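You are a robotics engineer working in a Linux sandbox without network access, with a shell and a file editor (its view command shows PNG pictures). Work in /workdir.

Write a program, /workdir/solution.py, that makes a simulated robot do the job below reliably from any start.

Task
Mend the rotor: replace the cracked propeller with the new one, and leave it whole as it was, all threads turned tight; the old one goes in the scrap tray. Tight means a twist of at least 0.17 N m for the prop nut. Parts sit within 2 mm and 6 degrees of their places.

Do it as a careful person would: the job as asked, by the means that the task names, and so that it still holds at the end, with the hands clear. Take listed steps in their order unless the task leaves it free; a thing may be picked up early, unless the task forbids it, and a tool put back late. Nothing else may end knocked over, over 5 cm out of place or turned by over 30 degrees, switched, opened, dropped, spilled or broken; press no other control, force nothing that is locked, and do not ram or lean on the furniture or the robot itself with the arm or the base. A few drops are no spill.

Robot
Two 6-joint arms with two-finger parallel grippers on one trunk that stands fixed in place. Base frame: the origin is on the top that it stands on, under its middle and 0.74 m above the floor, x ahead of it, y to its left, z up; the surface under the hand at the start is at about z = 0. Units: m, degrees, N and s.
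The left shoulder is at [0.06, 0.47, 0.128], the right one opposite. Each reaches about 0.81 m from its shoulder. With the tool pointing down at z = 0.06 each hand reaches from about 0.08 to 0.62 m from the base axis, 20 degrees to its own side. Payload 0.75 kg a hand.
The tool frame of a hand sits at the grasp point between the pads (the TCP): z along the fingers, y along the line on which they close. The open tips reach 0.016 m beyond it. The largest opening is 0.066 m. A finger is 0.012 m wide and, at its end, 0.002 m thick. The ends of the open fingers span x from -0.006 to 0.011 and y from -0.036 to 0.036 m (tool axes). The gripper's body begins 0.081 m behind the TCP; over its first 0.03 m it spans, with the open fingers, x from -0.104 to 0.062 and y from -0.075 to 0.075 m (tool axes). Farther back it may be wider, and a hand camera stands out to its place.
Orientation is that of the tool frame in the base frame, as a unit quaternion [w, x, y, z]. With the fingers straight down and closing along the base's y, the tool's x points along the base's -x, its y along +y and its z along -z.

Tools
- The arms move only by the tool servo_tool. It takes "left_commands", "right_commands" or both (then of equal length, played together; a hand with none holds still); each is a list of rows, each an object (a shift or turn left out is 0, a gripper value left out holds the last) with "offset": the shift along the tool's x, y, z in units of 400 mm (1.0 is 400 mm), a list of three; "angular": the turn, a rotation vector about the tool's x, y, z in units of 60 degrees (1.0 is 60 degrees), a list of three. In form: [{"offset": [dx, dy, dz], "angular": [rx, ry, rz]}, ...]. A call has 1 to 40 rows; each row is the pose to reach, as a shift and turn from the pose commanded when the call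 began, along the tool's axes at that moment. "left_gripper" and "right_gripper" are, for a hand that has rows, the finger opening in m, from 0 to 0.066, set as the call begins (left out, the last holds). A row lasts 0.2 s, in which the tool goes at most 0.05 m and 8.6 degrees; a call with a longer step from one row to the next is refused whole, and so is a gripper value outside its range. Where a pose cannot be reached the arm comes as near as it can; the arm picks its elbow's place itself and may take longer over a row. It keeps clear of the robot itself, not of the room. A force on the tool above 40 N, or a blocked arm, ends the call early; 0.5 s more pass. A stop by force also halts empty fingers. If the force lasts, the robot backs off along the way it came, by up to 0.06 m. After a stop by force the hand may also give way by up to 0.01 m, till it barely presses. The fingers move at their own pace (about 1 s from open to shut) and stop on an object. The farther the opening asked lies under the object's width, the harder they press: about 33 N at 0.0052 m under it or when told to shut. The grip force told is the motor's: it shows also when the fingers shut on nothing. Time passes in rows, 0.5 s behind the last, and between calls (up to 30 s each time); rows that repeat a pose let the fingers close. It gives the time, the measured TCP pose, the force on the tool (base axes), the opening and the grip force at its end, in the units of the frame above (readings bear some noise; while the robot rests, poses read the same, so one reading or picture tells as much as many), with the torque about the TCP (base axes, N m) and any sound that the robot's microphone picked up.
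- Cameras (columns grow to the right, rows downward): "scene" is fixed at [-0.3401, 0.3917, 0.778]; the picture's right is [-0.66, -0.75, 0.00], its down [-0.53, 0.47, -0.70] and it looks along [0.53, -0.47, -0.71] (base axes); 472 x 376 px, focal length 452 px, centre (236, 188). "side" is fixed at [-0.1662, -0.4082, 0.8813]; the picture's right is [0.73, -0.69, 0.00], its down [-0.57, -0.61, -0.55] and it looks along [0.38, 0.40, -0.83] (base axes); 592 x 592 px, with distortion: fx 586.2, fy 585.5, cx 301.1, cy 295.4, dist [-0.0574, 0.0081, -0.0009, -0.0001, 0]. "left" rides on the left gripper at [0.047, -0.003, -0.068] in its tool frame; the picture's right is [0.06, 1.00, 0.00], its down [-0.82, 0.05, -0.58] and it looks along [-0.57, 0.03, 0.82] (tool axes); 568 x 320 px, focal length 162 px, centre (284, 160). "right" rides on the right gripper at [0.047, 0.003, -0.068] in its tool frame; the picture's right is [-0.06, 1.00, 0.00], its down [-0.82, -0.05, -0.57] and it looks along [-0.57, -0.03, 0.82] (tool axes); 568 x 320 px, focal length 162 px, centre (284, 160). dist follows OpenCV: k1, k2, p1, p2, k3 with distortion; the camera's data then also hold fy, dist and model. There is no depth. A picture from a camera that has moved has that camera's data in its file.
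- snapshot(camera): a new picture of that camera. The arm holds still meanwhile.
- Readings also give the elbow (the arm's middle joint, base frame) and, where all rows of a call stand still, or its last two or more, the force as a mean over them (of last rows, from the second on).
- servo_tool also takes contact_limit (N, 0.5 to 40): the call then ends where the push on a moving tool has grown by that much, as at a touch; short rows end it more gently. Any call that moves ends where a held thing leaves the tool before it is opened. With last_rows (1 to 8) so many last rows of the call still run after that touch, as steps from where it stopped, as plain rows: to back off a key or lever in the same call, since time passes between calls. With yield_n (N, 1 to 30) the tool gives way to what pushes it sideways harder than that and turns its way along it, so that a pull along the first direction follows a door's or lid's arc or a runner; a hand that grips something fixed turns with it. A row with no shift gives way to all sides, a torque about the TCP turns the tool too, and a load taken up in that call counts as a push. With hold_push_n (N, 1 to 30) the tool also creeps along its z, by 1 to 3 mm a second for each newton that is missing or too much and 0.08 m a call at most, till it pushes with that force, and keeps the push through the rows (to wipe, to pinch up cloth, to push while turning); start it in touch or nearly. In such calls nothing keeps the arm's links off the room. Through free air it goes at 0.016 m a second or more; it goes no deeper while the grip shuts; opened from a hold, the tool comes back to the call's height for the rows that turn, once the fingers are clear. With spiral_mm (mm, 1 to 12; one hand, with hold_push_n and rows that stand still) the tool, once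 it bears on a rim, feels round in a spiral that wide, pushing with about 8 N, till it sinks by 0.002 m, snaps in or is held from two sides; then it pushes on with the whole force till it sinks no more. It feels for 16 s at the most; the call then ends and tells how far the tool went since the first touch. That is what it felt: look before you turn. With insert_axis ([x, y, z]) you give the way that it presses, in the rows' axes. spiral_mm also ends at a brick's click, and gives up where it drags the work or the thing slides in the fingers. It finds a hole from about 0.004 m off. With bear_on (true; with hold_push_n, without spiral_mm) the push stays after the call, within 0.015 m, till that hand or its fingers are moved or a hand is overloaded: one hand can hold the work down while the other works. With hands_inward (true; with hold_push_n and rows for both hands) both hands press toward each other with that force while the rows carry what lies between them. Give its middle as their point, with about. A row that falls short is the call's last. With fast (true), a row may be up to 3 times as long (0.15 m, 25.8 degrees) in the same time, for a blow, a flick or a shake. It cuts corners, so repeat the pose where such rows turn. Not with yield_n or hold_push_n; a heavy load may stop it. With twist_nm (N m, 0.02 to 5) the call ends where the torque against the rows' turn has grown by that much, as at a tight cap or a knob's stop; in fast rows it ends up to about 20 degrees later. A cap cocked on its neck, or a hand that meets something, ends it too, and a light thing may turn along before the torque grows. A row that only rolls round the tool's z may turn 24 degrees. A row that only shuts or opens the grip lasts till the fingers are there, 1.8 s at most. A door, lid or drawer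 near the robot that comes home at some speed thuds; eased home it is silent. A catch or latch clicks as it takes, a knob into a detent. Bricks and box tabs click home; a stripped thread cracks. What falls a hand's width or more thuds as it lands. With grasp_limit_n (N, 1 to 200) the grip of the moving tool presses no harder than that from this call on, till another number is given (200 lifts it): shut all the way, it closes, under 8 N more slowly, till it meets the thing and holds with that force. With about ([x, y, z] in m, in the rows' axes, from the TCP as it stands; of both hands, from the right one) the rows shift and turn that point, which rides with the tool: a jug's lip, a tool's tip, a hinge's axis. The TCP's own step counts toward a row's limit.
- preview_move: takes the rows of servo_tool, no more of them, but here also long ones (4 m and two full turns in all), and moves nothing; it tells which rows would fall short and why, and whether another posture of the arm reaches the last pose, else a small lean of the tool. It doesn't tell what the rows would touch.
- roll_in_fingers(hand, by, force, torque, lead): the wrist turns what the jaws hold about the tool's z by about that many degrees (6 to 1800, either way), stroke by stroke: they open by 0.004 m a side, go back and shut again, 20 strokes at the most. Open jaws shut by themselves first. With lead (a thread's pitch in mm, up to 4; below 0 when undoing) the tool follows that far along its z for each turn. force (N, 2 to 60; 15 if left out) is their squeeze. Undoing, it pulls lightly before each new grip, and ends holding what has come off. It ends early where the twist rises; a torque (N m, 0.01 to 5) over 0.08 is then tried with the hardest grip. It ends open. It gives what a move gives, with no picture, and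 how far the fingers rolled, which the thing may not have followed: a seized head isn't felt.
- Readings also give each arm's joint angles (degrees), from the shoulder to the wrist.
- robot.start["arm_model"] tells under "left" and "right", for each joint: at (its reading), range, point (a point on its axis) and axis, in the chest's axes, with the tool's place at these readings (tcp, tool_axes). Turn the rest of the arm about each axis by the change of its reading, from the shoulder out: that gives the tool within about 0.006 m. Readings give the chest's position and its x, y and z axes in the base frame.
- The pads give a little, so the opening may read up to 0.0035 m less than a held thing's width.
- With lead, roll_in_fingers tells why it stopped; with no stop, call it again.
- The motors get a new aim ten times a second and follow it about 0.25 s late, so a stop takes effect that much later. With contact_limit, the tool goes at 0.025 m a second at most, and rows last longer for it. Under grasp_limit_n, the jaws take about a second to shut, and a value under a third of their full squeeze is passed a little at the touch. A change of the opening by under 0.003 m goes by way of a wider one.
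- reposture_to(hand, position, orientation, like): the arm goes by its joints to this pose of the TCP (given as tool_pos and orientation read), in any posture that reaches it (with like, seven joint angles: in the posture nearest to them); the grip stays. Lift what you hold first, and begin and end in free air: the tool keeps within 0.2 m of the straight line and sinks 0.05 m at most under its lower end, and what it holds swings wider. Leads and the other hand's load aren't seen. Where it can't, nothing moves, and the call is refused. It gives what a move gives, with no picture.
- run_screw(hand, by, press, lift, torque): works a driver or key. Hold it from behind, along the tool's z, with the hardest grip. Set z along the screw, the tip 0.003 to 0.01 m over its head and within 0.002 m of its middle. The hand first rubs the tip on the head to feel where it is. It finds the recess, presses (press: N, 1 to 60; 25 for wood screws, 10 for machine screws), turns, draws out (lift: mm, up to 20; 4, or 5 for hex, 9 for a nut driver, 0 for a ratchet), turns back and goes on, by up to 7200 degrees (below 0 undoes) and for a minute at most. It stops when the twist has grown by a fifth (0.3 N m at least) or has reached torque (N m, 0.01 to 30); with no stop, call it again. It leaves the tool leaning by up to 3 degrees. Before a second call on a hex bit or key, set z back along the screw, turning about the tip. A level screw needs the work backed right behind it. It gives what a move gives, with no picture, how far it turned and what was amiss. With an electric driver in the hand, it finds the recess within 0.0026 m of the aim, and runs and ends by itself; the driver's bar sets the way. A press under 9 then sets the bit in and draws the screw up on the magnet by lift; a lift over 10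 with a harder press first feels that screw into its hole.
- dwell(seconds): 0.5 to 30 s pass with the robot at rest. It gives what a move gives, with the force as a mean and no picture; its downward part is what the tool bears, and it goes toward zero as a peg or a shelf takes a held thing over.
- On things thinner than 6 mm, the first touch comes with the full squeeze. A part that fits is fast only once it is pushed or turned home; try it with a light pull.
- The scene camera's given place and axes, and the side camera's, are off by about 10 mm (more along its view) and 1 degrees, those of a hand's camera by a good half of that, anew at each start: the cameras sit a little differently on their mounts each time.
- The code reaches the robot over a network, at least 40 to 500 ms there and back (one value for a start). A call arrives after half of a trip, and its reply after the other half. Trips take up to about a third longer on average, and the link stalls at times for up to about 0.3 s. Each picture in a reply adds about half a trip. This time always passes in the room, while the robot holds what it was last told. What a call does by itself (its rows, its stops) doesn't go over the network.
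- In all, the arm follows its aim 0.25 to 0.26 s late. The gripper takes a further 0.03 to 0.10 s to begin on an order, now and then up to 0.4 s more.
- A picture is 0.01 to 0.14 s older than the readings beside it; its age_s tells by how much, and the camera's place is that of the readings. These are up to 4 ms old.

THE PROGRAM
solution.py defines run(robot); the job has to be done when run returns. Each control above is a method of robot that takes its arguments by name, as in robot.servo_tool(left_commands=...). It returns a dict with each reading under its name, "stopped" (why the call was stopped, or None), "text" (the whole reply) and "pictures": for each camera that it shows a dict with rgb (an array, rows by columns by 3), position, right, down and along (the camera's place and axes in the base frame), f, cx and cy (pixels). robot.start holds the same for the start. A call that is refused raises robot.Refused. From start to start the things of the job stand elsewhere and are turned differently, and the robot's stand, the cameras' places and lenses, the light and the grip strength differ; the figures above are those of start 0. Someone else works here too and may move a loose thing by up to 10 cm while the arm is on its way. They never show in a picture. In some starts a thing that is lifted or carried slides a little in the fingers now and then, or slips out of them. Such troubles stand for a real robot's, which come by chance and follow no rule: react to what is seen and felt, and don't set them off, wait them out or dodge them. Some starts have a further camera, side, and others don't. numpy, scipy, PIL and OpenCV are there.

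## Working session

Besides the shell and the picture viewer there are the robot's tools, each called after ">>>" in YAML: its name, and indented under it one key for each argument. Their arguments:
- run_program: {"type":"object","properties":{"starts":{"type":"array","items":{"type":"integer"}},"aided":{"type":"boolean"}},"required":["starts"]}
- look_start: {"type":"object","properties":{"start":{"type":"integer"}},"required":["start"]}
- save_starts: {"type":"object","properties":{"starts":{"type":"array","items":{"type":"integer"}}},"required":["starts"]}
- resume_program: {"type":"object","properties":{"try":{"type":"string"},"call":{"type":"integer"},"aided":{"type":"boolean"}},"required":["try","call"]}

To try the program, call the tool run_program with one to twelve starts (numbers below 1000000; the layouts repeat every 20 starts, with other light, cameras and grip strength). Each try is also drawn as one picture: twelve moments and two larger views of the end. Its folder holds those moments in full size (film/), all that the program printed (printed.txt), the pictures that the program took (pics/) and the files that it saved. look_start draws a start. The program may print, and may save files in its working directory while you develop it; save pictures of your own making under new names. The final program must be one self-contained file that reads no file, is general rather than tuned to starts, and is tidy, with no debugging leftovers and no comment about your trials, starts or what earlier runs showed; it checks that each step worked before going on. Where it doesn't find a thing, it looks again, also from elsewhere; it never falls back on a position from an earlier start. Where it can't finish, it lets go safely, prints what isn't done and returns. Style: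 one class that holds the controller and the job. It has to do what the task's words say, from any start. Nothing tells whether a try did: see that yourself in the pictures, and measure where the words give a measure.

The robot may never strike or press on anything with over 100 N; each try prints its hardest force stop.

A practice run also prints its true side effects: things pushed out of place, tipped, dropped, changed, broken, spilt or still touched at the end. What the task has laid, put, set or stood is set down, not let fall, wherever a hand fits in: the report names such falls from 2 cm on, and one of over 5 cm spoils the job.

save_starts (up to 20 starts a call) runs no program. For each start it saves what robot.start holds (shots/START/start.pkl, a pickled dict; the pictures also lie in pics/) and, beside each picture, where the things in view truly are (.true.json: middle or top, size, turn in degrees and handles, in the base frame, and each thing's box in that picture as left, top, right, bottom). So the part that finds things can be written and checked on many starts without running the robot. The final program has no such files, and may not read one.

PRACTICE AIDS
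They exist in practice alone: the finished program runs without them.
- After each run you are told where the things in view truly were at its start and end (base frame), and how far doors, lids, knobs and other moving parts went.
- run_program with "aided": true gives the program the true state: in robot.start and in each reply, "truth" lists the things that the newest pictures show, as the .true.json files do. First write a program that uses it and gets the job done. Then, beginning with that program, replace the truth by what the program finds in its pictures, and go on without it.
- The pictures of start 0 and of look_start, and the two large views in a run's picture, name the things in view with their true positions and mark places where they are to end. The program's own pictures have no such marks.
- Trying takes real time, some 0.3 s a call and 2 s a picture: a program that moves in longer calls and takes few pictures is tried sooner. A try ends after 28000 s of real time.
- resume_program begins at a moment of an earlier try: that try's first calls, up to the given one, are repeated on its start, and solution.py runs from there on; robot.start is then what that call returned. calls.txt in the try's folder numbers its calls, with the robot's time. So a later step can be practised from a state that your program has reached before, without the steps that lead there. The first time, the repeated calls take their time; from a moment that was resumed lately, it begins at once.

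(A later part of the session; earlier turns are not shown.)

```bash
cd /workdir; sed -n 1,520p dev/job.py
```

```text
HOVER = SHAFT_TOP + 18
STROKE = 320.0
THREAD_TOP = 134 + THREAD_PITCH * THREAD_TURNS
SURE = 0.55

# Cross sections of the half open hand: z, least x, greatest x and half width, in the tool frame.
HAND = np.array([[-200, -104, 62, 75], [-81, -104, 62, 75], [-68, -35, 55, 70], [-55, -31, 24, 65],
                 [-30, -18, 18, 47], [-4, -8, 13, 36], [16, -2, 10, 28]], float)

# Where the left hand goes to look over the table (x, y, yaw); the right hand mirrors it.
LOOKOUTS = ((230, 330, -90), (180, 200, -40), (280, 130, -140), (250, 400, -10), (260, 300, -175), (230, 330, 70))


def part(name, bodies, width, height, seat, offset, state):
    """A loose part. seat is the height of its underside on the stand, offset its place across the fingertips."""
    return SimpleNamespace(name=name, bodies=bodies, width=width, height=height, seat=seat, offset=offset,
                           bladed=len(bodies) > 2, state=state, place=None, grip=None, spot=None)


class RotorRepair:
    def __init__(self, robot):
        self.robot = robot
        self.state = dict(robot.start)
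        self.shoulder = {h: 1000 * (np.array(self.state['chest position']) + self.state['arm_model'][h]['point'][1])
                         for h in HANDS}
        self.level = {h: np.zeros(3) for h in HANDS}
        self.command = {h: self.reading(h) for h in HANDS}
        self.mount = {h: inverse(self.reading(h)) @ self.camera_pose(self.state['pictures'][h]) for h in HANDS}
        self.nut = part('prop nut', NUT, 29, 19, 134, 0.0, 'on')
        self.washer = part('prop washer', WASHER, 31, 9, 125, 3.0, 'on')
        self.old = part('cracked propeller', propeller(WARM), 33, 13, 112, 3.0, 'on')
        self.new = part('new propeller', propeller(WOOD), 33, 13, 112, 3.0, 'loose')
        self.stand = {}
        self.tray = self.obstacles = self.fitter = self.busy = None

    # ------------------------------------------------------------------ readings

    def reading(self, hand):
        w, x, y, z = self.state[hand + '_orientation']
        return pose(*1000 * np.array(self.state[hand + '_tool_pos']),
                    *Rotation.from_quat([x, y, z, w]).as_rotvec(degrees=True))

    def azimuth(self, hand, place):
        """The yaw at which the wrist is in the middle of its range."""
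        return heading(place[:2, 3] - self.shoulder[hand][:2])

    def levelled(self, hand, place, sign=1):
        """A pose as read, corrected for the hand's unread tilt; with sign -1, the way back."""
        return turned(place, sign * pose(rz=self.azimuth(hand, place))[:3, :3] @ self.level[hand])

    def tool(self, hand):
        return self.levelled(hand, self.reading(hand))

    def aim(self, hand):
        return self.levelled(hand, self.command[hand])

    def opening(self, hand):
        return 1000 * self.state[hand + '_opening']

    def reaches(self, hand, place):
        wrist = transform(self.levelled(hand, place, -1), (0, 0, -WRIST))
        return np.linalg.norm(wrist - self.shoulder[hand]) < REACH

    def nearer(self, place):
        return min(HANDS, key=lambda h: np.linalg.norm(place[:2, 3] - self.shoulder[h][:2]))

    # ------------------------------------------------------------------ motion

    def send(self, hand, steps, opening=None, **options):
        """Play steps (shift and rotation vector from the present command); tell whether they ran to their end."""
        options[hand + '_commands'] = [{'offset': (s[:3] / 400).tolist(), 'angular': (s[3:] / 60).tolist()}
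                                       for s in steps]
        if opening is not None:
            options[hand + '_gripper'] = float(np.clip(opening, 0, OPEN)) / 1000
        self.state.update(self.robot.servo_tool(**options))
        if self.state['stopped'] or 'hold_push_n' in options:
            self.command[hand] = self.reading(hand)
        else:
            self.command[hand] = self.command[hand] @ pose(*steps[-1])
        return not self.state['stopped']

    def split(self, hand, place):
        """Position, lean and yaw of a tool pose, with the yaw inside the wrist's range."""
        lean, middle = tilt(-place[:3, 2]), self.azimuth(hand, place)
        return np.r_[place[:3, 3], lean, middle + wrap(heading(-turned(place, -lean)[:3, 0]) - middle)]

    def move(self, hand, target, opening=None, step=30.0):
        """Aim at a pose along a straight line."""
        first, last = self.split(hand, self.aim(hand)), self.split(hand, target)
        change = last - first
        turn = np.linalg.norm(change[3:6]) + abs(change[6])
        count = int(np.ceil(max(np.linalg.norm(change[:3]) / step, turn / 8, 1e-6)))
        path = [self.levelled(hand, pose(*p[:6]) @ down(0, 0, 0, p[6]), -1)
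                for p in np.linspace(first, last, count + 1)[1:]]
        for i in range(0, count, 20):
            back = inverse(self.command[hand])
            if not self.send(hand, [vector(back @ p) for p in path[i:i + 20]], opening):
                raise RuntimeError(self.state['stopped'])

    def travel(self, hand, target, opening=None, step=30.0):
        """Rise, cross above everything on the table, and come down to a pose."""
        start = self.aim(hand)
        change = self.split(hand, target) - self.split(hand, start)
        if np.linalg.norm(change[:2]) > 60 or np.linalg.norm(change[3:]) > 25:
            for end in (start, target):
                if end[2, 3] < CRUISE - 15:
                    self.move(hand, pose(z=CRUISE - end[2, 3]) @ end, opening, step)
        self.move(hand, target, opening, step)

    def miss(self, hand, target):
        """How far the tool is from a pose: shift and rotation vector in the base frame."""
        now = self.tool(hand)
        return np.r_[now[:3, 3] - target[:3, 3], vector(now @ inverse(target))[3:]]

    def eased(self, hand, target, limit=1.2):
        """The target, pitched a little about its TCP so that the shoulder, which sticks most, can stay put."""
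        wrist, goal = (transform(p, (0, 0, -WRIST)) for p in (self.tool(hand), target))
        forearm = wrist - 1000 * np.array(self.state[hand + '_elbow'])
        axis = pose(rz=self.azimuth(hand, target))[:3, 1]
        lever = forearm @ np.cross(axis, goal - target[:3, 3])
        pitch = np.degrees(forearm @ (wrist - goal) * lever / (lever ** 2 + 1e8))
        return turned(target, axis * np.clip(pitch, -limit, limit))

    def settle(self, hand, target, across, along, stride=12.0):
        """Correct the aim until the soft arm really reads the pose; give up where something is in the way."""
        gain, before = 0.7, np.inf
        self.trace = []  # DEV
        for _ in range(18):
            miss = self.miss(hand, self.eased(hand, target))
            self.trace.append('%.1f/%.1f/%.1f' % (np.hypot(*miss[:2]), miss[2], np.linalg.norm(miss[3:])))  # DEV
            if np.hypot(*miss[:2]) < across and abs(miss[2]) < along and np.linalg.norm(miss[3:]) < 0.7 + across / 2:
                self.note('  settle', hand, *self.trace)
                return True
            if np.linalg.norm(self.state[hand + '_wrist_force']) > 24 or abs(self.miss(hand, self.aim(hand))[2]) > 45:
                break
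            stuck = abs(miss[2]) > along and abs(miss[2] - before) < 0.5
            gain, before = min(1.5 * gain, 2.0) if stuck else 0.7, miss[2]
            shift = np.clip(-miss[:3] * (0.7, 0.7, gain), -stride, stride)
            self.move(hand, pose(*shift) @ turned(self.aim(hand), -0.7 * miss[3:]))
        self.note('  UNSETTLED', hand, *self.trace, *self.ft(hand))
        return False

    def press(self, hand, force, seconds, turns=(0.0,), **options):
        """Creep straight down until the tool pushes with a force, swinging through turns about the vertical."""
        axis = self.command[hand][:3, :3].T @ (0, 0, -1)
        angles = np.interp(np.linspace(0, 1, int(5 * seconds)), np.linspace(0, 1, len(turns)), turns)
        steps = [np.r_[0, 0, 0, angle * axis] for angle in angles]
        self.send(hand, steps, hold_push_n=force, insert_axis=axis.tolist(), **options)

    def grip(self, hand, opening, **options):
        self.send(hand, [np.zeros(6)], opening, **options)

    def roll(self, hand, angle, advance=0.0, rate=20.0, **options):
        """Turn about the tool's axis while advancing along it."""
        count = int(np.ceil(abs(angle) / rate + 1e-6))
        return self.send(hand, np.linspace(0, 1, count + 1)[1:, None] * (0, 0, advance, 0, 0, angle), **options)

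    def vantage(self, hand, place, distance, turn=0.0):
        """A pose that points the fingers at a place from a distance, leaning as far as the reach demands."""
        yaw = self.azimuth(hand, place)
        poses = [pose(*place[:3, 3], rz=yaw) @ pose(ry=-lean) @ down(0, 0, distance, turn) for lean in range(0, 46, 3)]
        return next((p for p in poses if self.reaches(hand, p)), poses[-1])

    def clear(self, hand, tool):
        """Whether the hand has room at a pose."""
        x, y, z = transform(inverse(tool) @ self.stand[hand], self.obstacles).T
        low, high, half = (np.interp(z, HAND[:, 0], HAND[:, k]) for k in (1, 2, 3))
        corners = np.concatenate([box(s[1:3], (-s[3], s[3]), s[:1]) for s in HAND[:-2]])
        return (np.max([low - x, x - high, abs(y) - half, z - TIP], 0).min() > 8
                and transform(inverse(self.stand[hand]) @ tool, corners)[:, 2].min() > 4)

    def use(self, hand):
        """Give one hand, or none, the middle of the table; the other draws back."""
        if self.busy not in (None, hand):
            self.travel(self.busy, down(250, SIDE[self.busy] * 400, 290, -SIDE[self.busy] * 45), OPEN)
            self.note('rest', self.busy, self.miss(self.busy, self.aim(self.busy)))
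        self.busy = hand

    # ------------------------------------------------------------------ seeing

    @staticmethod
    def camera_pose(picture):
        axes = np.c_[picture['right'], picture['down'], picture['along']]
        return pose(*1000 * np.array(picture['position']), *Rotation.from_matrix(axes).as_rotvec(degrees=True))

    def look(self, hand, held=None):
        """A new picture from a hand, with its camera's pose and a mask of its fingers and what they hold."""
        picture = self.robot.snapshot(camera=hand)['pictures'][hand]
        view = SimpleNamespace(image=picture['rgb'].astype(np.float32), focal=picture['f'], hand=hand,
                               centre=np.array([picture['cx'], picture['cy']]) - 0.5, tool=self.tool(hand))
        view.camera = view.tool @ self.mount[hand]
        view.clear = np.zeros(view.image.shape[:2], np.uint8)
        hiding = fingers(FINGER, self.opening(hand)) + (moved(held.bodies, held.grip, False) if held else [])
        view.mask = outline(view, view.tool, hiding, view.clear).mask
        return view

    def calibrate(self, hand):
        """Find where the camera really sits on the hand from the outline of the fingers."""
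        nominal, found = self.mount[hand], []
        for opening in (OPEN, 40.0, 54.0, 28.0):
            self.grip(hand, opening)
            view = self.look(hand)
            shape = fingers(FINGER_TIP, opening, DARK, 0)
            start = search(view, view.tool, shape, view.clear, dict(x=(14, 1), y=(14, 1), z=(27, 1.5)), nominal, 2)[0]
            result = fit(view, start, shape, view.clear, (4, 4, 8, 0.4, 0.4, 0.4), nominal, view.tool)
            shift = vector(inverse(result.place @ nominal) @ view.camera)
            self.note('cal', hand, shift, result.score)
            if result.score < 0.45:
                continue
            for other in found:
                if np.linalg.norm(shift[:3] - other[:3]) < 1.5:
                    self.mount[hand] = nominal @ pose(*(shift + other) / 2)
                    return
            found.append(shift)
        raise RuntimeError(f'the {hand} camera does not show its fingers clearly')

    def overlook(self, hands):
        """Pictures from one lookout after another, each with the place on the table that it shows best."""
        for x, y, yaw in LOOKOUTS:
            for hand in hands:
                self.use(hand)
                place = pose(x, SIDE[hand] * y, rz=SIDE[hand] * yaw)
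                self.travel(hand, place @ down(0, 0, 300, 0), OPEN)
                yield self.look(hand), pose(*transform(place, (150, 0, 0)))

    def discover(self, name, hands, spot):
        """Look over the table until spot(view, near, span) is sure of a thing."""
        for view, near in self.overlook(hands):
            result = spot(view, near, 290)
            self.note('discover', name, view.name, vector(result.place), result.score)
            if result.score > SURE:
                return pose(*result.place[:2, 3], rz=heading(result.place[:3, 0]))
        raise RuntimeError(f'the {name} is nowhere to be seen')

    def stand_model(self):
        """The stand with what is on it now, front to back."""
        bodies = moved(NUT, pose(z=self.nut.seat)) if self.nut.state == 'on' else []
        top = max([p.seat + p.height for p in (self.washer, self.old, self.new) if p.state == 'on'] + [self.new.seat])
        bodies.append(body(cylinder(4, top, SHAFT_TOP)))
        if self.washer.state == 'on':
            bodies += moved(WASHER[1:], pose(z=self.washer.seat), self.nut.state != 'on')
        for item in (self.old, self.new):
            if item.state == 'on':
                bodies += moved(item.bodies[3:], pose(z=item.seat))
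        return bodies + STAND[1:]

    def spot_stand(self, view, near, span):
        bodies, pivot, results = self.stand_model(), pose(z=140), []
        round_parts = (moved(NUT[1:], pose(z=self.nut.seat)) if self.nut.state == 'on' else []) + STAND[1:4]
        for place in search(view, near, round_parts, view.mask, dict(x=(span, 3), y=(span, 3)), blur=2, count=4):
            for yaw in (0, 90):
                start = search(view, place @ pose(rz=yaw), bodies, view.mask, dict(rx=(6, 2), ry=(6, 2), rz=(12, 4)),
                               pivot, 3)[0]
                results.append(fit(view, start, bodies, view.mask, (20, 20, 10, 4, 4, 10), pivot))
        return max(results, key=lambda r: r.score)

    @staticmethod
    def spot_tray(view, near, span):
        spans = dict(x=(span, 8), y=(span, 8), rz=(12, 6))
        starts = [search(view, near @ pose(rz=yaw), TRAY, view.mask, spans, blur=5)[0] for yaw in range(0, 180, 30)]
        return max((fit(view, s, TRAY, view.mask, (30, 30, 6, 3, 3, 10), reaches=(8, 6, 4, 3, 2)) for s in starts),
                   key=lambda r: r.score)

    @staticmethod
    def spot_part(item, view, near, span):
        pivot, results = pose(z=item.height), []
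        round_parts = [item.bodies[0], item.bodies[5 if item.bladed else 1]]
        for place in search(view, near, round_parts, view.mask, dict(x=(span, 2), y=(span, 2)), blur=1.5, count=6):
            for yaw in range(0, 180, 30) if item.bladed else [0]:
                spans = dict(x=(2, 2), y=(2, 2), rz=(15, 2)) if item.bladed else dict(x=(4, 1), y=(4, 1), z=(12, 4))
                start = search(view, place @ pose(rz=yaw), item.bodies, view.mask, spans, pivot, 2)[0]
                results.append(fit(view, start, item.bodies, view.mask, (10, 10, 8, 4, 4, 10), pivot, reaches=(3, 2)))
        return max(results, key=lambda r: r.score)

    def measure_stand(self, hand, height=178.0, turn=0.0):
        """Measure the stand from above and, as it stands upright, the hand's unread tilt."""
        self.use(hand)
        pivot = pose(z=140)
        self.travel(hand, self.vantage(hand, self.stand[hand] @ pivot, height - 140, turn), OPEN)
        view, bodies = self.look(hand), self.stand_model()
        start = search(view, self.stand[hand], bodies, view.mask, dict(x=(8, 1), y=(8, 1), z=(8, 2)), pivot, 2)[0]
        result = fit(view, start, bodies, view.mask, (8, 8, 8, 2, 2, 3), pivot)
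        if result.score < 0.7:
            result = max(result, self.spot_stand(view, self.stand[hand], 75), key=lambda r: r.score)
        self.note('stand', hand, view.name, vector(result.place @ pivot), result.score, result.shares)
        if result.score < SURE:
            raise RuntimeError('the stand is not where it was seen')
        lean = tilt(result.place[:3, 2])
        self.level[hand] = self.level[hand] - pose(rz=-self.azimuth(hand, view.tool))[:3, :3] @ lean
        upright = turned(view.tool, -lean) @ inverse(view.tool)
        self.stand[hand], view.camera = upright @ result.place, upright @ view.camera
        return view

    def inspect(self, hand, item):
        """Look whether a part is on the shaft, and note its place there; return its height, if so."""
        view = self.measure_stand(hand)
        bodies, pivot = item.bodies[1:], pose(z=item.height)
        mask = outline(view, self.stand[hand], [body(cylinder(4, SHAFT_TOP - 8, SHAFT_TOP))], view.mask).mask
        span = (SHAFT_TOP - item.seat) / 2
        spans = dict(z=(span + 1, 0.5), rz=(90, 2)) if item.bladed else dict(z=(span + 1, 0.5))
        start = search(view, self.stand[hand] @ pose(z=item.seat + span), bodies, mask, spans, pivot, 1.5)[0]
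        result = fit(view, start, bodies, mask, (0.2, 0.2, 3, 0.5, 0.5, 3), pivot)
        found = vector(inverse(self.stand[hand]) @ result.place)
        self.note('inspect', item.name, view.name, found, result.score, result.shares, self.true(item))
        if result.score < SURE:
            item.state = 'loose'
            return None
        item.state, item.place = 'on', self.stand[hand] @ pose(z=found[2], rz=found[5])
        return found[2]

    def measure_part(self, hand, item, span):
        """Refine the place of a loose part near the fingers."""
        view, pivot = self.look(hand), pose(z=item.height)
        spans = dict(x=(span, 1), y=(span, 1), z=(span, 2))
        start = search(view, item.place, item.bodies[:6], view.mask, spans, pivot, 1.5)[0]
        if item.bladed:
            start = search(view, start, item.bodies, view.mask, dict(rx=(6, 2), ry=(24, 4), rz=(6, 1)), pivot, 1.5)[0]
        sigma = (10, 10, 10, 3, 8, 5) if item.bladed else (10, 10, 10, 0.5, 0.5, 1)
        result = fit(view, start, item.bodies, view.mask, sigma, pivot)
        self.note('part', item.name, view.name, vector(result.place), result.score, result.shares, self.true(item))
        if result.score < 0.5:
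            raise RuntimeError(f'the {item.name} has moved')
        item.place = result.place

    def measure_grip(self, hand, item):
        """See how a part sits in the fingers."""
        view, pivot = self.look(hand), pose(z=item.height / 2)
        expected = view.tool @ item.grip
        result = fit(view, expected, item.bodies, view.mask, (1, 3, 3, 4, 2, 2), pivot)
        if result.score < 0.8:
            start = search(view, expected, item.bodies, view.mask, dict(y=(9, 1), z=(11, 1), rx=(40, 2)), pivot, 1.5)[0]
            slid = fit(view, start, item.bodies, view.mask, (1, 5, 5, 8, 2, 2), pivot)
            result = slid if slid.score > result.score + 0.05 else result
        self.note('grip', item.name, view.name, vector(inverse(expected) @ result.place), result.score, result.shares, 'depth %.1f' % (TIP - (inverse(view.tool) @ result.place @ pose(z=item.height))[2, 3]), self.true(item))
        if not self.holds(hand, item):
            raise RuntimeError(f'the {item.name} has slipped out')
        if result.score > 0.35:
            item.grip = inverse(view.tool) @ result.place

    def map_table(self, views):
        """Note what the hands must keep clear of, and choose bare table near the stand for the nut and the washer."""
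        xs, ys = np.mgrid[-240:301:6, -420:421:6]
        ground, distance = np.stack([xs, ys, 0 * xs], -1), np.hypot(xs, ys)
        colours = np.array([sample(log_colours(v, v.mask, 0.8),
                                   project(v, transform(inverse(v.camera) @ self.stand[v.hand], ground))) for v in views])
        colours -= np.nanmedian(colours[:, distance < 200], 1)[:, None, None]
        oddness = np.linalg.norm(colours - 0.75 * colours.mean(3, keepdims=True), axis=3)
        clutter = np.nan_to_num(oddness, nan=1).min(0)
        leaflet = ground[(np.fmin.reduce(colours @ BLUE) > 0.08) & (np.fmin.reduce(colours @ DARK) < 0.15) & (xs > 110)]

        hand, to_stand = self.fitter, inverse(self.stand[self.fitter])
        rim = np.r_[box(range(-164, 165, 8), (-54, 54), (14, 28)), box((-164, 164), range(-48, 49, 8), (14, 28))]
        self.obstacles = np.concatenate(
            [cylinder(28, *range(10, 115, 13)), cylinder(15, 125, 140, 153), box((45, 62), (-16, 0, 16), (30, 55, 85)),
             box((-14, 0, 14), range(-140, 141, 10), (112, 125)), transform(to_stand @ self.tray, rim),
             transform(to_stand, np.r_[cylinder(50, 10, 30, 50), cylinder(30, *range(70, 400, 25))])]
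            + [leaflet[::2] + (0.6 * z, 0, z) for z in range(20, 261, 30)])

        clutter = cv2.dilate(clutter, cv2.getStructuringElement(cv2.MORPH_ELLIPSE, (15, 15)))
        cost = distance + 4000 * np.maximum(clutter - 0.05, 0)
        waiting = [self.washer, self.nut]
        for index in np.argsort(cost, axis=None):
            spot = pose(*ground.reshape(-1, 3)[index])
            if self.washer.spot is not None and np.linalg.norm(spot[:2, 3] - self.washer.spot[:2, 3]) < 58:
                continue
            tool = self.stand[hand] @ spot @ down(0, 0, TIP, -90 * SIDE[hand])
            if self.reaches(hand, pose(z=HOVER) @ tool) and all(self.clear(hand, pose(x=d) @ tool) for d in (-8, 8)):
                waiting.pop(0).spot = spot
                self.note('spot', spot[:2, 3], clutter.flat[index], len(leaflet))
                if not waiting:
                    return
        raise RuntimeError('there is no bare table to put the nut and the washer on')

    def find(self, hand, item):
        """Find a loose part from close by: where it was last, else anywhere. Return the hand that stands over it."""
        def close_look(finder, place):
            self.use(finder)
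            self.travel(finder, self.vantage(finder, place, 200), OPEN)
            view = self.look(finder)
            result = self.spot_part(item, view, pose(*place[:2, 3]), 140)
            self.note('spot', item.name, view.name, vector(result.place), result.score, self.true(item))
            if result.score > SURE:
                item.place = result.place if item.bladed else pose(*result.place[:3, 3])
            return result.score > SURE

        if close_look(hand, item.place):
            return hand
        for view, near in self.overlook(sorted(HANDS, key=lambda h: h != hand)):
            result = self.spot_part(item, view, near, 290)
            self.note('sweep', item.name, view.name, vector(result.place), result.score, self.true(item))
            place = pose(*result.place[:2, 3])
            finder = hand if self.reaches(hand, place @ down(0, 0, 100, 0)) else self.nearer(place)
            if result.score > 0.45 and self.clear(finder, self.vantage(finder, place, 200)) and close_look(finder, place):
                return finder
        raise RuntimeError(f'the {item.name} is nowhere to be seen')

    # ------------------------------------------------------------------ handling

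    def facing(self, hand, item, place, turn=0.0):
        """The same place of a part, spun as far as its symmetry allows to suit the wrist."""
        angle = wrap(self.azimuth(hand, place) + turn - heading(place[:3, 1]))
        return place @ pose(rz=180 * round(angle / 180) if item.bladed else angle)

    def best_grip(self, hand, item):
        """The pose of a part in the fingers, which lean as far as it takes to bring it over the shaft."""
        over = self.facing(hand, item, self.stand[hand] @ pose(z=HOVER))
        for lean in range(0, 22 if item.bladed else 1, 3):
            hold = pose(z=item.height / 2, rz=90) @ pose(ry=180 - lean) @ pose(-item.offset, 0, item.height / 2 - TIP)
            if self.reaches(hand, over @ hold):
                break
        return inverse(hold)

    def approach(self, hand, item, place):
        """The clear tool pose in reach that comes nearest to holding a part at a place, and that place spun to suit."""
        middle, options = pose(z=item.height / 2), []
        pitches = {pitch: middle @ pose(rx=pitch) @ inverse(item.grip @ middle) for pitch in range(-150, 151, 5)}
        for spin in range(0, 360, 180 if item.bladed else 15):
            spun = place @ pose(rz=spin)
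            for pitch, hold in pitches.items():
                tool = spun @ hold
                wrist = abs(wrap(heading(-tool[:3, 0]) - self.azimuth(hand, tool)))
                if tool[2, 2] < -0.75 and wrist < 160:
                    options.append((abs(pitch) + 0.03 * wrist + 30 * abs(tool[2, 1]), tool, spun))
        for cost, tool, spun in sorted(options, key=lambda o: o[0]):
            way = [tool @ pose(z=-back) for back in (0, 40, 80)]
            if all(self.reaches(hand, p) and self.clear(hand, p) for p in way + [pose(z=60) @ way[-1]]):
                self.note('  approach', item.name, cost, self.split(hand, tool))
                return tool, spun
        raise RuntimeError(f'the {hand} hand has no room for the {item.name}')

    def holds(self, hand, item):
        return -3.2 < self.opening(hand) - item.width < 0.0

    def well_held(self, hand, item, depth):
        """Whether a part sits straight in the fingers, and at least so deep."""
        askew = vector(inverse(self.best_grip(hand, item)) @ item.grip)[3]
        return abs(askew) < 9 and TIP - transform(item.grip, (0, 0, item.height))[2] > depth

    def carried(self, hand, item):
        return self.tool(hand) @ item.grip

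    def on_stand(self, hand, item):
        """The shift and rotation vector of a held part from the foot of the stand."""
        return vector(inverse(self.stand[hand]) @ self.carried(hand, item))

    def seize(self, hand, item, place):
        """Close the fingers, which are open over a part, on it, as deep as what lies under it allows."""
        target = place @ inverse(item.grip)
        flat = abs(place[2, 2]) > 0.8
        for _ in range(3):
            self.settle(hand, pose(z=4.5 * flat) @ target, 0.9, 2.2)
            if item.state == 'loose' and flat:
                self.press(hand, 2, 2)
            elif item.state == 'on' and item is not self.nut:
                self.grip(hand, 0, grasp_limit_n=3)
                self.note('  light', item.name, self.miss(hand, target), *self.ft(hand))
                self.press(hand, 8, 2)
            self.grip(hand, 0, grasp_limit_n=200)
            self.note('  seized', item.name, self.miss(hand, target), *self.ft(hand))
            if self.holds(hand, item):
                item.grip, item.state = inverse(self.tool(hand)) @ place, 'held'
                item.grip[1, 3] -= transform(item.grip, (0, 0, item.height / 2))[1]
                return
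            self.grip(hand, item.width + 13)
            self.move(hand, pose(z=15) @ self.aim(hand))
        raise RuntimeError(f'the fingers do not close on the {item.name}')

    def withdraw(self, hand, item, state, back=45.0):
        """Let go of a part and draw the fingers clear of it."""
        self.grip(hand, item.width + 16)
        item.state = state
        self.settle(hand, self.tool(hand) @ pose(z=-back), 4, back / 2, stride=10)

    def lift_off(self, hand, item):
        """Draw a held part up off the shaft; tell whether it came."""
        self.settle(hand, pose(z=HOVER - self.on_stand(hand, item)[2]) @ self.tool(hand), 3, 9, stride=7)
        self.note('lifted', item.name, self.on_stand(hand, item), *self.ft(hand), self.true(item))
        return self.on_stand(hand, item)[2] > SHAFT_TOP + 6

    def take_off(self, hand, item):
        if self.inspect(hand, item) is None:
            return
        item.grip, place = self.best_grip(hand, item), self.facing(hand, item, item.place)
        self.move(hand, pose(z=SHAFT_TOP + 5 - place[2, 3]) @ place @ inverse(item.grip), item.width + 13)
        self.seize(hand, item, place)
        if not self.lift_off(hand, item):
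            raise RuntimeError(f'the {item.name} does not come off')
        self.measure_grip(hand, item)

    def carry(self, hand, item, target):
        """Bring a held part over the stand's height to a tool pose; a propeller turns where its blades have room."""
        def aloft(tool):
            return pose(z=max(0.0, (self.stand[hand] @ pose(z=HOVER))[2, 3] - (tool @ item.grip)[2, 3])) @ tool

        way = [aloft(self.aim(hand))]
        if item.bladed:
            room = self.tray[:2, 3] if item is self.old else (200, -240)
            if way[0][0, 3] < 175 and abs(way[0][1, 3]) < 150:
                way.append(pose(175 - way[0][0, 3], SIDE[hand] * 60) @ way[0])
            way += [pose(*room - p[:2, 3], 15) @ p for p in (way[0], aloft(target))]
        for place in way + [aloft(target), target]:
            if np.abs(vector(inverse(self.aim(hand)) @ place)).max() > 3:
                self.move(hand, place, step=16)
                self.measure_grip(hand, item)

    def set_down(self, hand, item, place):
        tool = self.approach(hand, item, place)[0]
        self.carry(hand, item, pose(z=45) @ tool)
        self.lower(hand, item, place)

    def lower(self, hand, item, place):
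        """Set a part down on a place just under it."""
        self.settle(hand, pose(z=24) @ self.approach(hand, item, place)[0], 2.5, 7)
        self.press(hand, 3, 4)
        self.note('pressed', item.name, vector(self.carried(hand, item)), *self.ft(hand))
        if not self.holds(hand, item):
            raise RuntimeError(f'the {item.name} has slipped out')
        item.place = self.carried(hand, item)
        self.withdraw(hand, item, 'loose')
```

```bash
cd /workdir; sed -n 520,800p dev/job.py; cat dev/dbg.py dev/main.py dev/resume.py dev/edit.py dev/mk.sh
```

```text
    def pick_up(self, hand, item):
        """Take a loose part that the hand has just found, and lift it a little."""
        for back, span in ((80, 14), (38, 8)):
            item.grip = self.best_grip(hand, item)
            tool, item.place = self.approach(hand, item, item.place)
            item.grip = inverse(tool) @ item.place
            self.travel(hand, tool @ pose(z=-back))
            self.measure_part(hand, item, span)
        self.grip(hand, item.width + 13)
        self.seize(hand, item, item.place)
        self.settle(hand, self.tool(hand) @ pose(z=-20), 4, 5, stride=9)
        if item.bladed:
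            tips = transform(self.carried(hand, item), [(0, -140, 0), (0, 140, 0)])[:, :2] - self.shoulder[hand][:2]
            tip = min(tips, key=np.linalg.norm)
            self.move(hand, pose(*tip * max(0.0, 135 / np.linalg.norm(tip) - 1)) @ self.aim(hand), step=10)
        if self.tool(hand)[2, 2] > -0.96:
            self.move(hand, self.aim(hand) @ pose(z=-60), step=16)
        self.measure_grip(hand, item)

    def fetch(self, hand, item):
        """Get a loose part into the fingers, upright and deep enough for the shaft."""
        for attempt in range(6):
            finder = self.find(hand, item)
            self.pick_up(finder, item)
            if item.spot is None:
                place = self.carried(finder, item)
                item.spot = inverse(self.stand[hand]) @ pose(*place[:2, 3], 4, rz=heading(place[:3, 0]))
            if finder == hand and self.well_held(hand, item, min(item.height - 3, 9) if attempt < 2 else 3):
                return
            self.put_back(finder, item)
        raise RuntimeError(f'the {item.name} cannot be gripped well')

    def put_back(self, hand, item):
        """Set a part down on its spot, to take it anew."""
        place = self.stand[hand] @ item.spot
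        tool = self.approach(hand, item, place)[0]
        if np.abs(vector(inverse(self.tool(hand)) @ tool)).max() < 35:
            self.lower(hand, item, place)
        else:
            self.set_down(hand, item, place)

    def put_on(self, hand, item, depth, turn=0.0):
        """Thread a held part on to the shaft until its underside is at a height."""
        def above(height):
            return self.facing(hand, item, self.stand[hand] @ pose(z=height), turn) @ inverse(item.grip)

        self.carry(hand, item, above(HOVER))
        if not self.well_held(hand, item, 2):
            self.put_back(hand, item)
            raise RuntimeError(f'the {item.name} has slid in the fingers')
        self.settle(hand, above(SHAFT_TOP + 6), 0.6, 3.5)
        self.note('  over', self.on_stand(hand, item), self.true(item))
        if np.hypot(*self.on_stand(hand, item)[:2]) > 2:
            raise RuntimeError(f'the {item.name} does not come over the shaft')
        self.press(hand, 4, 4)
        self.note('  pushed', self.on_stand(hand, item), *self.ft(hand), self.true(item), self.look(hand).name)
        if self.on_stand(hand, item)[2] > SHAFT_TOP - 4:
            self.press(hand, 8, 2, spiral_mm=3)
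            self.note('  SPIRAL', self.on_stand(hand, item), *self.ft(hand), self.true(item), self.look(hand).name)
        for _ in range(2):
            if depth + 2 < self.on_stand(hand, item)[2] < SHAFT_TOP - 4:
                self.press(hand, 6, 5, (0, 6, -6, 6, -6, 0))
                self.note('  WIGGLED', self.on_stand(hand, item), *self.ft(hand), self.true(item), self.look(hand).name)
        reached = self.on_stand(hand, item)
        if not self.holds(hand, item) or reached[2] > SHAFT_TOP - 4 or np.hypot(*reached[:2]) > 5:
            raise RuntimeError(f'the {item.name} does not go on to the shaft')

    def take_nut(self, hand, height, turn):
        """Grip the nut on the shaft anew, with the wrist wound to a turn from the middle of its range."""
        nut = self.nut
        self.grip(hand, nut.width + 15)
        nut.grip, nut.state = self.best_grip(hand, nut), 'on'
        place = self.facing(hand, nut, self.stand[hand] @ pose(z=np.clip(height, nut.seat, THREAD_TOP)), turn)
        self.roll(hand, self.split(hand, self.aim(hand))[6] - self.split(hand, place @ inverse(nut.grip))[6])
        self.seize(hand, nut, place)

    def tighten(self, hand):
        """Turn the nut by small steps until it resists with a twist well over the one asked for."""
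        twists = [0.0, 0.0]
        for _ in range(45):
            self.roll(hand, 2.5)
            twists.append(self.state[hand + '_torque'][2])
            if min(twists[-3:]) > 0.3:
                break
        self.note('  twists', np.array(twists[2:]), self.true(self.nut))
        return np.convolve(twists, np.ones(3) / 3).max() > 0.25

    # ------------------------------------------------------------------ the job

    def survey(self):
        for hand in HANDS:
            self.move(hand, down(230, SIDE[hand] * 330, 300, -SIDE[hand] * 90))
            self.calibrate(hand)
        self.new.place = self.discover(self.new.name, HANDS[::-1], partial(self.spot_part, self.new))
        self.tray = self.discover('scrap tray', HANDS, self.spot_tray)
        self.stand = dict.fromkeys(HANDS, self.discover('stand', HANDS, self.spot_stand))
        self.fitter = 'left' if self.reaches('left', self.stand['left'] @ down(0, 0, 175, 0)) else 'right'
        views = []
        for hand in sorted(HANDS, key=lambda h: h == self.fitter):
            views += [self.measure_stand(hand, height) for height in (270, 205)]
        views.append(self.measure_stand(self.fitter, 270, 70 * SIDE[self.fitter]))
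        self.note('survey', self.fitter, self.level['left'], self.level['right'])
        self.map_table(views)

    def remove_nut(self, hand, nut):
        height = self.inspect(hand, nut) if nut.state == 'on' else None
        if height is not None:
            for _ in range(11):
                self.take_nut(hand, height, -STROKE / 2)
                self.roll(hand, -STROKE, -THREAD_PITCH * STROKE / 360)
                height += THREAD_PITCH * STROKE / 360
                self.note('  turned', self.on_stand(hand, nut), *self.ft(hand), self.true(nut))
                aim = self.aim(hand)
                if height > THREAD_TOP:
                    if self.lift_off(hand, nut):
                        break
                    self.move(hand, aim)
            else:
                raise RuntimeError('the prop nut does not come off')
        if nut.state == 'held':
            self.set_down(hand, nut, self.stand[hand] @ nut.spot)

    def remove_washer(self, hand, washer):
        if washer.state == 'on':
            self.take_off(hand, washer)
        if washer.state == 'held':
            self.set_down(hand, washer, self.stand[hand] @ washer.spot)

    def scrap_propeller(self, hand, old):
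        if old.state == 'on':
            self.take_off(hand, old)
        if old.state == 'loose':
            hand = self.find(hand, old)
            self.pick_up(hand, old)
        across = self.facing(hand, old, pose(*self.tray[:2, 3], HOVER + 15, rz=heading(self.tray[:3, 0])))
        self.carry(hand, old, across @ inverse(old.grip))
        view = self.look(hand, old)
        result = self.spot_tray(view, pose(*self.tray[:2, 3]), 130)
        self.note('tray', view.name, vector(result.place), result.score)
        if result.score < SURE:
            raise RuntimeError('the scrap tray is not where it was')
        self.tray = pose(*result.place[:3, 3], rz=heading(result.place[:3, 0]))
        self.set_down(hand, old, self.tray @ pose(z=4, rz=90))

    def fit_part(self, hand, item):
        if item.state == 'on':
            self.take_off(hand, item)
        if item.state == 'loose':
            self.measure_stand(hand)
            self.fetch(hand, item)
        self.put_on(hand, item, item.seat)
        self.withdraw(hand, item, 'on')
        height = self.inspect(hand, item)
        if height is None or height > item.seat + 2:
            raise RuntimeError(f'the {item.name} does not sit on the stand')

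    def fit_nut(self, hand, nut):
        if nut.state == 'loose':
            self.measure_stand(hand)
            self.fetch(hand, nut)
        if nut.state == 'held':
            self.put_on(hand, nut, THREAD_TOP, STROKE / 2)
            height = THREAD_TOP
        else:
            height = self.inspect(hand, nut)
        for _ in range(9):
            if height is None:
                raise RuntimeError('the prop nut is not on the shaft')
            self.take_nut(hand, height, STROKE / 2)
            push = dict(hold_push_n=3) if height > THREAD_TOP - 2 else {}
            free = self.roll(hand, STROKE, THREAD_PITCH * STROKE / 360, 10, twist_nm=0.1, **push)
            height -= THREAD_PITCH * STROKE / 360
            self.note('  turned', self.on_stand(hand, nut), *self.ft(hand), self.true(nut))
            if not free:
                break
        self.withdraw(hand, nut, 'on')
        height = self.inspect(hand, nut)
        if height is None or height > nut.seat + 2:
            raise RuntimeError('the prop nut does not run down to the washer')
        self.take_nut(hand, height, 60)
        if not self.tighten(hand):
            raise RuntimeError('the prop nut does not get tight')
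        self.withdraw(hand, nut, 'on')
        self.inspect(hand, nut)

    def recover(self, item):
        """After a mishap, get the hand clear and find out where its part is."""
        hand = self.busy
        if item.state != 'held':
            self.move(hand, self.tool(hand) @ pose(z=-40))
            return
        reached = self.on_stand(hand, item)
        near = np.hypot(*reached[:2]) < 30
        if self.holds(hand, item) and not (np.hypot(*reached[:2]) < 5 and reached[2] < SHAFT_TOP - 4):
            self.move(hand, pose(z=30) @ self.tool(hand), step=10)
            return
        item.place = self.carried(hand, item)
        self.withdraw(hand, item, 'loose', 30)
        if near:
            self.inspect(hand, item)

    def run(self):
        self.survey()
        steps = ((self.remove_nut, self.fitter, self.nut), (self.remove_washer, self.fitter, self.washer),
                 (self.scrap_propeller, 'left', self.old), (self.fit_part, 'right', self.new),
                 (self.fit_part, self.fitter, self.washer), (self.fit_nut, self.fitter, self.nut))
        for step, hand, item in steps:
            for attempt in range(4):
                self.note('=====', step.__name__, item.name)
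                try:
                    step(hand, item)
                    break
                except RuntimeError as error:
                    self.note('MISHAP', error, vector(self.tool(hand)), self.true(item))
                    self.recover(item)
            else:
                raise RuntimeError('gave up')
        self.use(None)


import pickle, traceback
from PIL import Image
np.set_printoptions(precision=2, suppress=True, linewidth=220)
LOG = open('log.txt', 'w')
TEXT = open('text.txt', 'w')
class Spy:
    def __init__(s, robot):
        s.r = robot; s.start = robot.start; s.Refused = robot.Refused; s.truth = {}; s.n = 0; s.take(robot.start); s.calls = 0
    def take(s, o):
        for t in o.get('truth') or []:
            if 'centre' in t: s.truth[t['name']] = t
    def __getattr__(s, k):
        def call(**a):
            o = getattr(s.r, k)(**a); s.take(o); s.calls += 1
            h = next((x[:-9] for x in a if 'commands' in x), a.get('hand'))
            lines = [l for l in (o.get('text') or '').split('\n') if not l.startswith(('left_', 'right_', 'chest', 't:', 'left joints', 'right joints', 'stops so'))]
            print(s.calls, k, {x: y for x, y in a.items() if 'commands' not in x}, o.get('t'), *([np.array(o[h + '_tool_pos']) * 1000, 'F', np.round(o[h + '_wrist_force']), 'T', np.array(o[h + '_torque']), 'w', round(o[h + '_opening'] * 1000, 1)] if h else []), lines, file=TEXT, flush=True)
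            if k != 'snapshot' and lines: print('   [%d] TEXT' % s.calls, ' | '.join(lines)[:330], file=LOG, flush=True)
            elif o.get('stopped'): print('   [%d] STOP' % s.calls, o['stopped'], file=LOG, flush=True)
            return o
        return call
def note(self, *a):
    print('[%d %.0fs]' % (self.robot.calls, self.state['t']), *[('%.2f' % x if isinstance(x, float) else x) for x in a], file=LOG, flush=True)
RotorRepair.note = note
_look = RotorRepair.look
def look(self, hand, *a):
    v = _look(self, hand, *a); self.robot.n += 1; v.name = 'v%03d' % self.robot.n
    Image.fromarray(v.image.astype(np.uint8)).save(v.name + '.png')
    parts = {p.name: dict(state=p.state, place=p.place, grip=p.grip) for p in (self.nut, self.washer, self.old, self.new)}
    pickle.dump(dict(focal=v.focal, centre=v.centre, tool=v.tool, camera=v.camera, hand=hand, opening=self.opening(hand), truth=dict(self.robot.truth), stand=dict(self.stand), parts=parts, calls=self.robot.calls), open(v.name + '.pkl', 'wb'))
    return v
RotorRepair.look = look
def true(self, item):
    t = self.robot.truth.get(item.name)
    return 'true(%d,%d,%d y%d t%d)' % (*np.rint(1000 * np.array(t['centre'])), t['yaw'], t['tilt']) if t else ''
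RotorRepair.true = true
def ft(self, h): return 'F', np.round(self.state[h + '_wrist_force']), 'Tz %.2f' % self.state[h + '_torque'][2], 'w %.1f' % self.opening(h), 'j6 %.1f' % self.state[h + '_joint angles'][6]
RotorRepair.ft = ft


def run(robot):
    job = RotorRepair(Spy(robot))
    try:
        job.run()
    except Exception:
        print(traceback.format_exc()[-200:]); print(traceback.format_exc(), file=LOG, flush=True)


def resumed(robot):
    spy = Spy(robot); st = dict(robot.start); spy.start = st
    st.setdefault('arm_model', {h: {'point': [None, [0.06, SIDE[h] * 0.47, 0.0]]} for h in HANDS})
    cam = dict(position=[0, 0, 0], right=[1, 0, 0], down=[0, 1, 0], along=[0, 0, 1])
    st['pictures'] = {h: cam for h in HANDS}
    return RotorRepair(spy)
import re
class Src:
    def __init__(s,f='/workdir/dev/job.py'): s.f=f; s.s=open(f).read()
    def span(s,name):
        m=re.search(r'(    @staticmethod\n)?    def %s\(.*?(?=\n    (def |@static|# ---)|\Z)'%name,s.s,re.S); return m.start(),m.end()
    def sub(s,name,new):
        a,b=s.span(name); s.s=s.s[:a]+(new.strip('\n')+'\n' if new.strip() else '')+s.s[b+(0 if new.strip() else 1):]
    def rep(s,a,b):
        assert s.s.count(a)==1,(s.s.count(a),a); s.s=s.s.replace(a,b)
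    def save(s): open(s.f,'w').write(s.s)
#!/bin/bash
cd /workdir/dev; cat "$@" > ../solution.py; python3 -m py_compile ../solution.py
```

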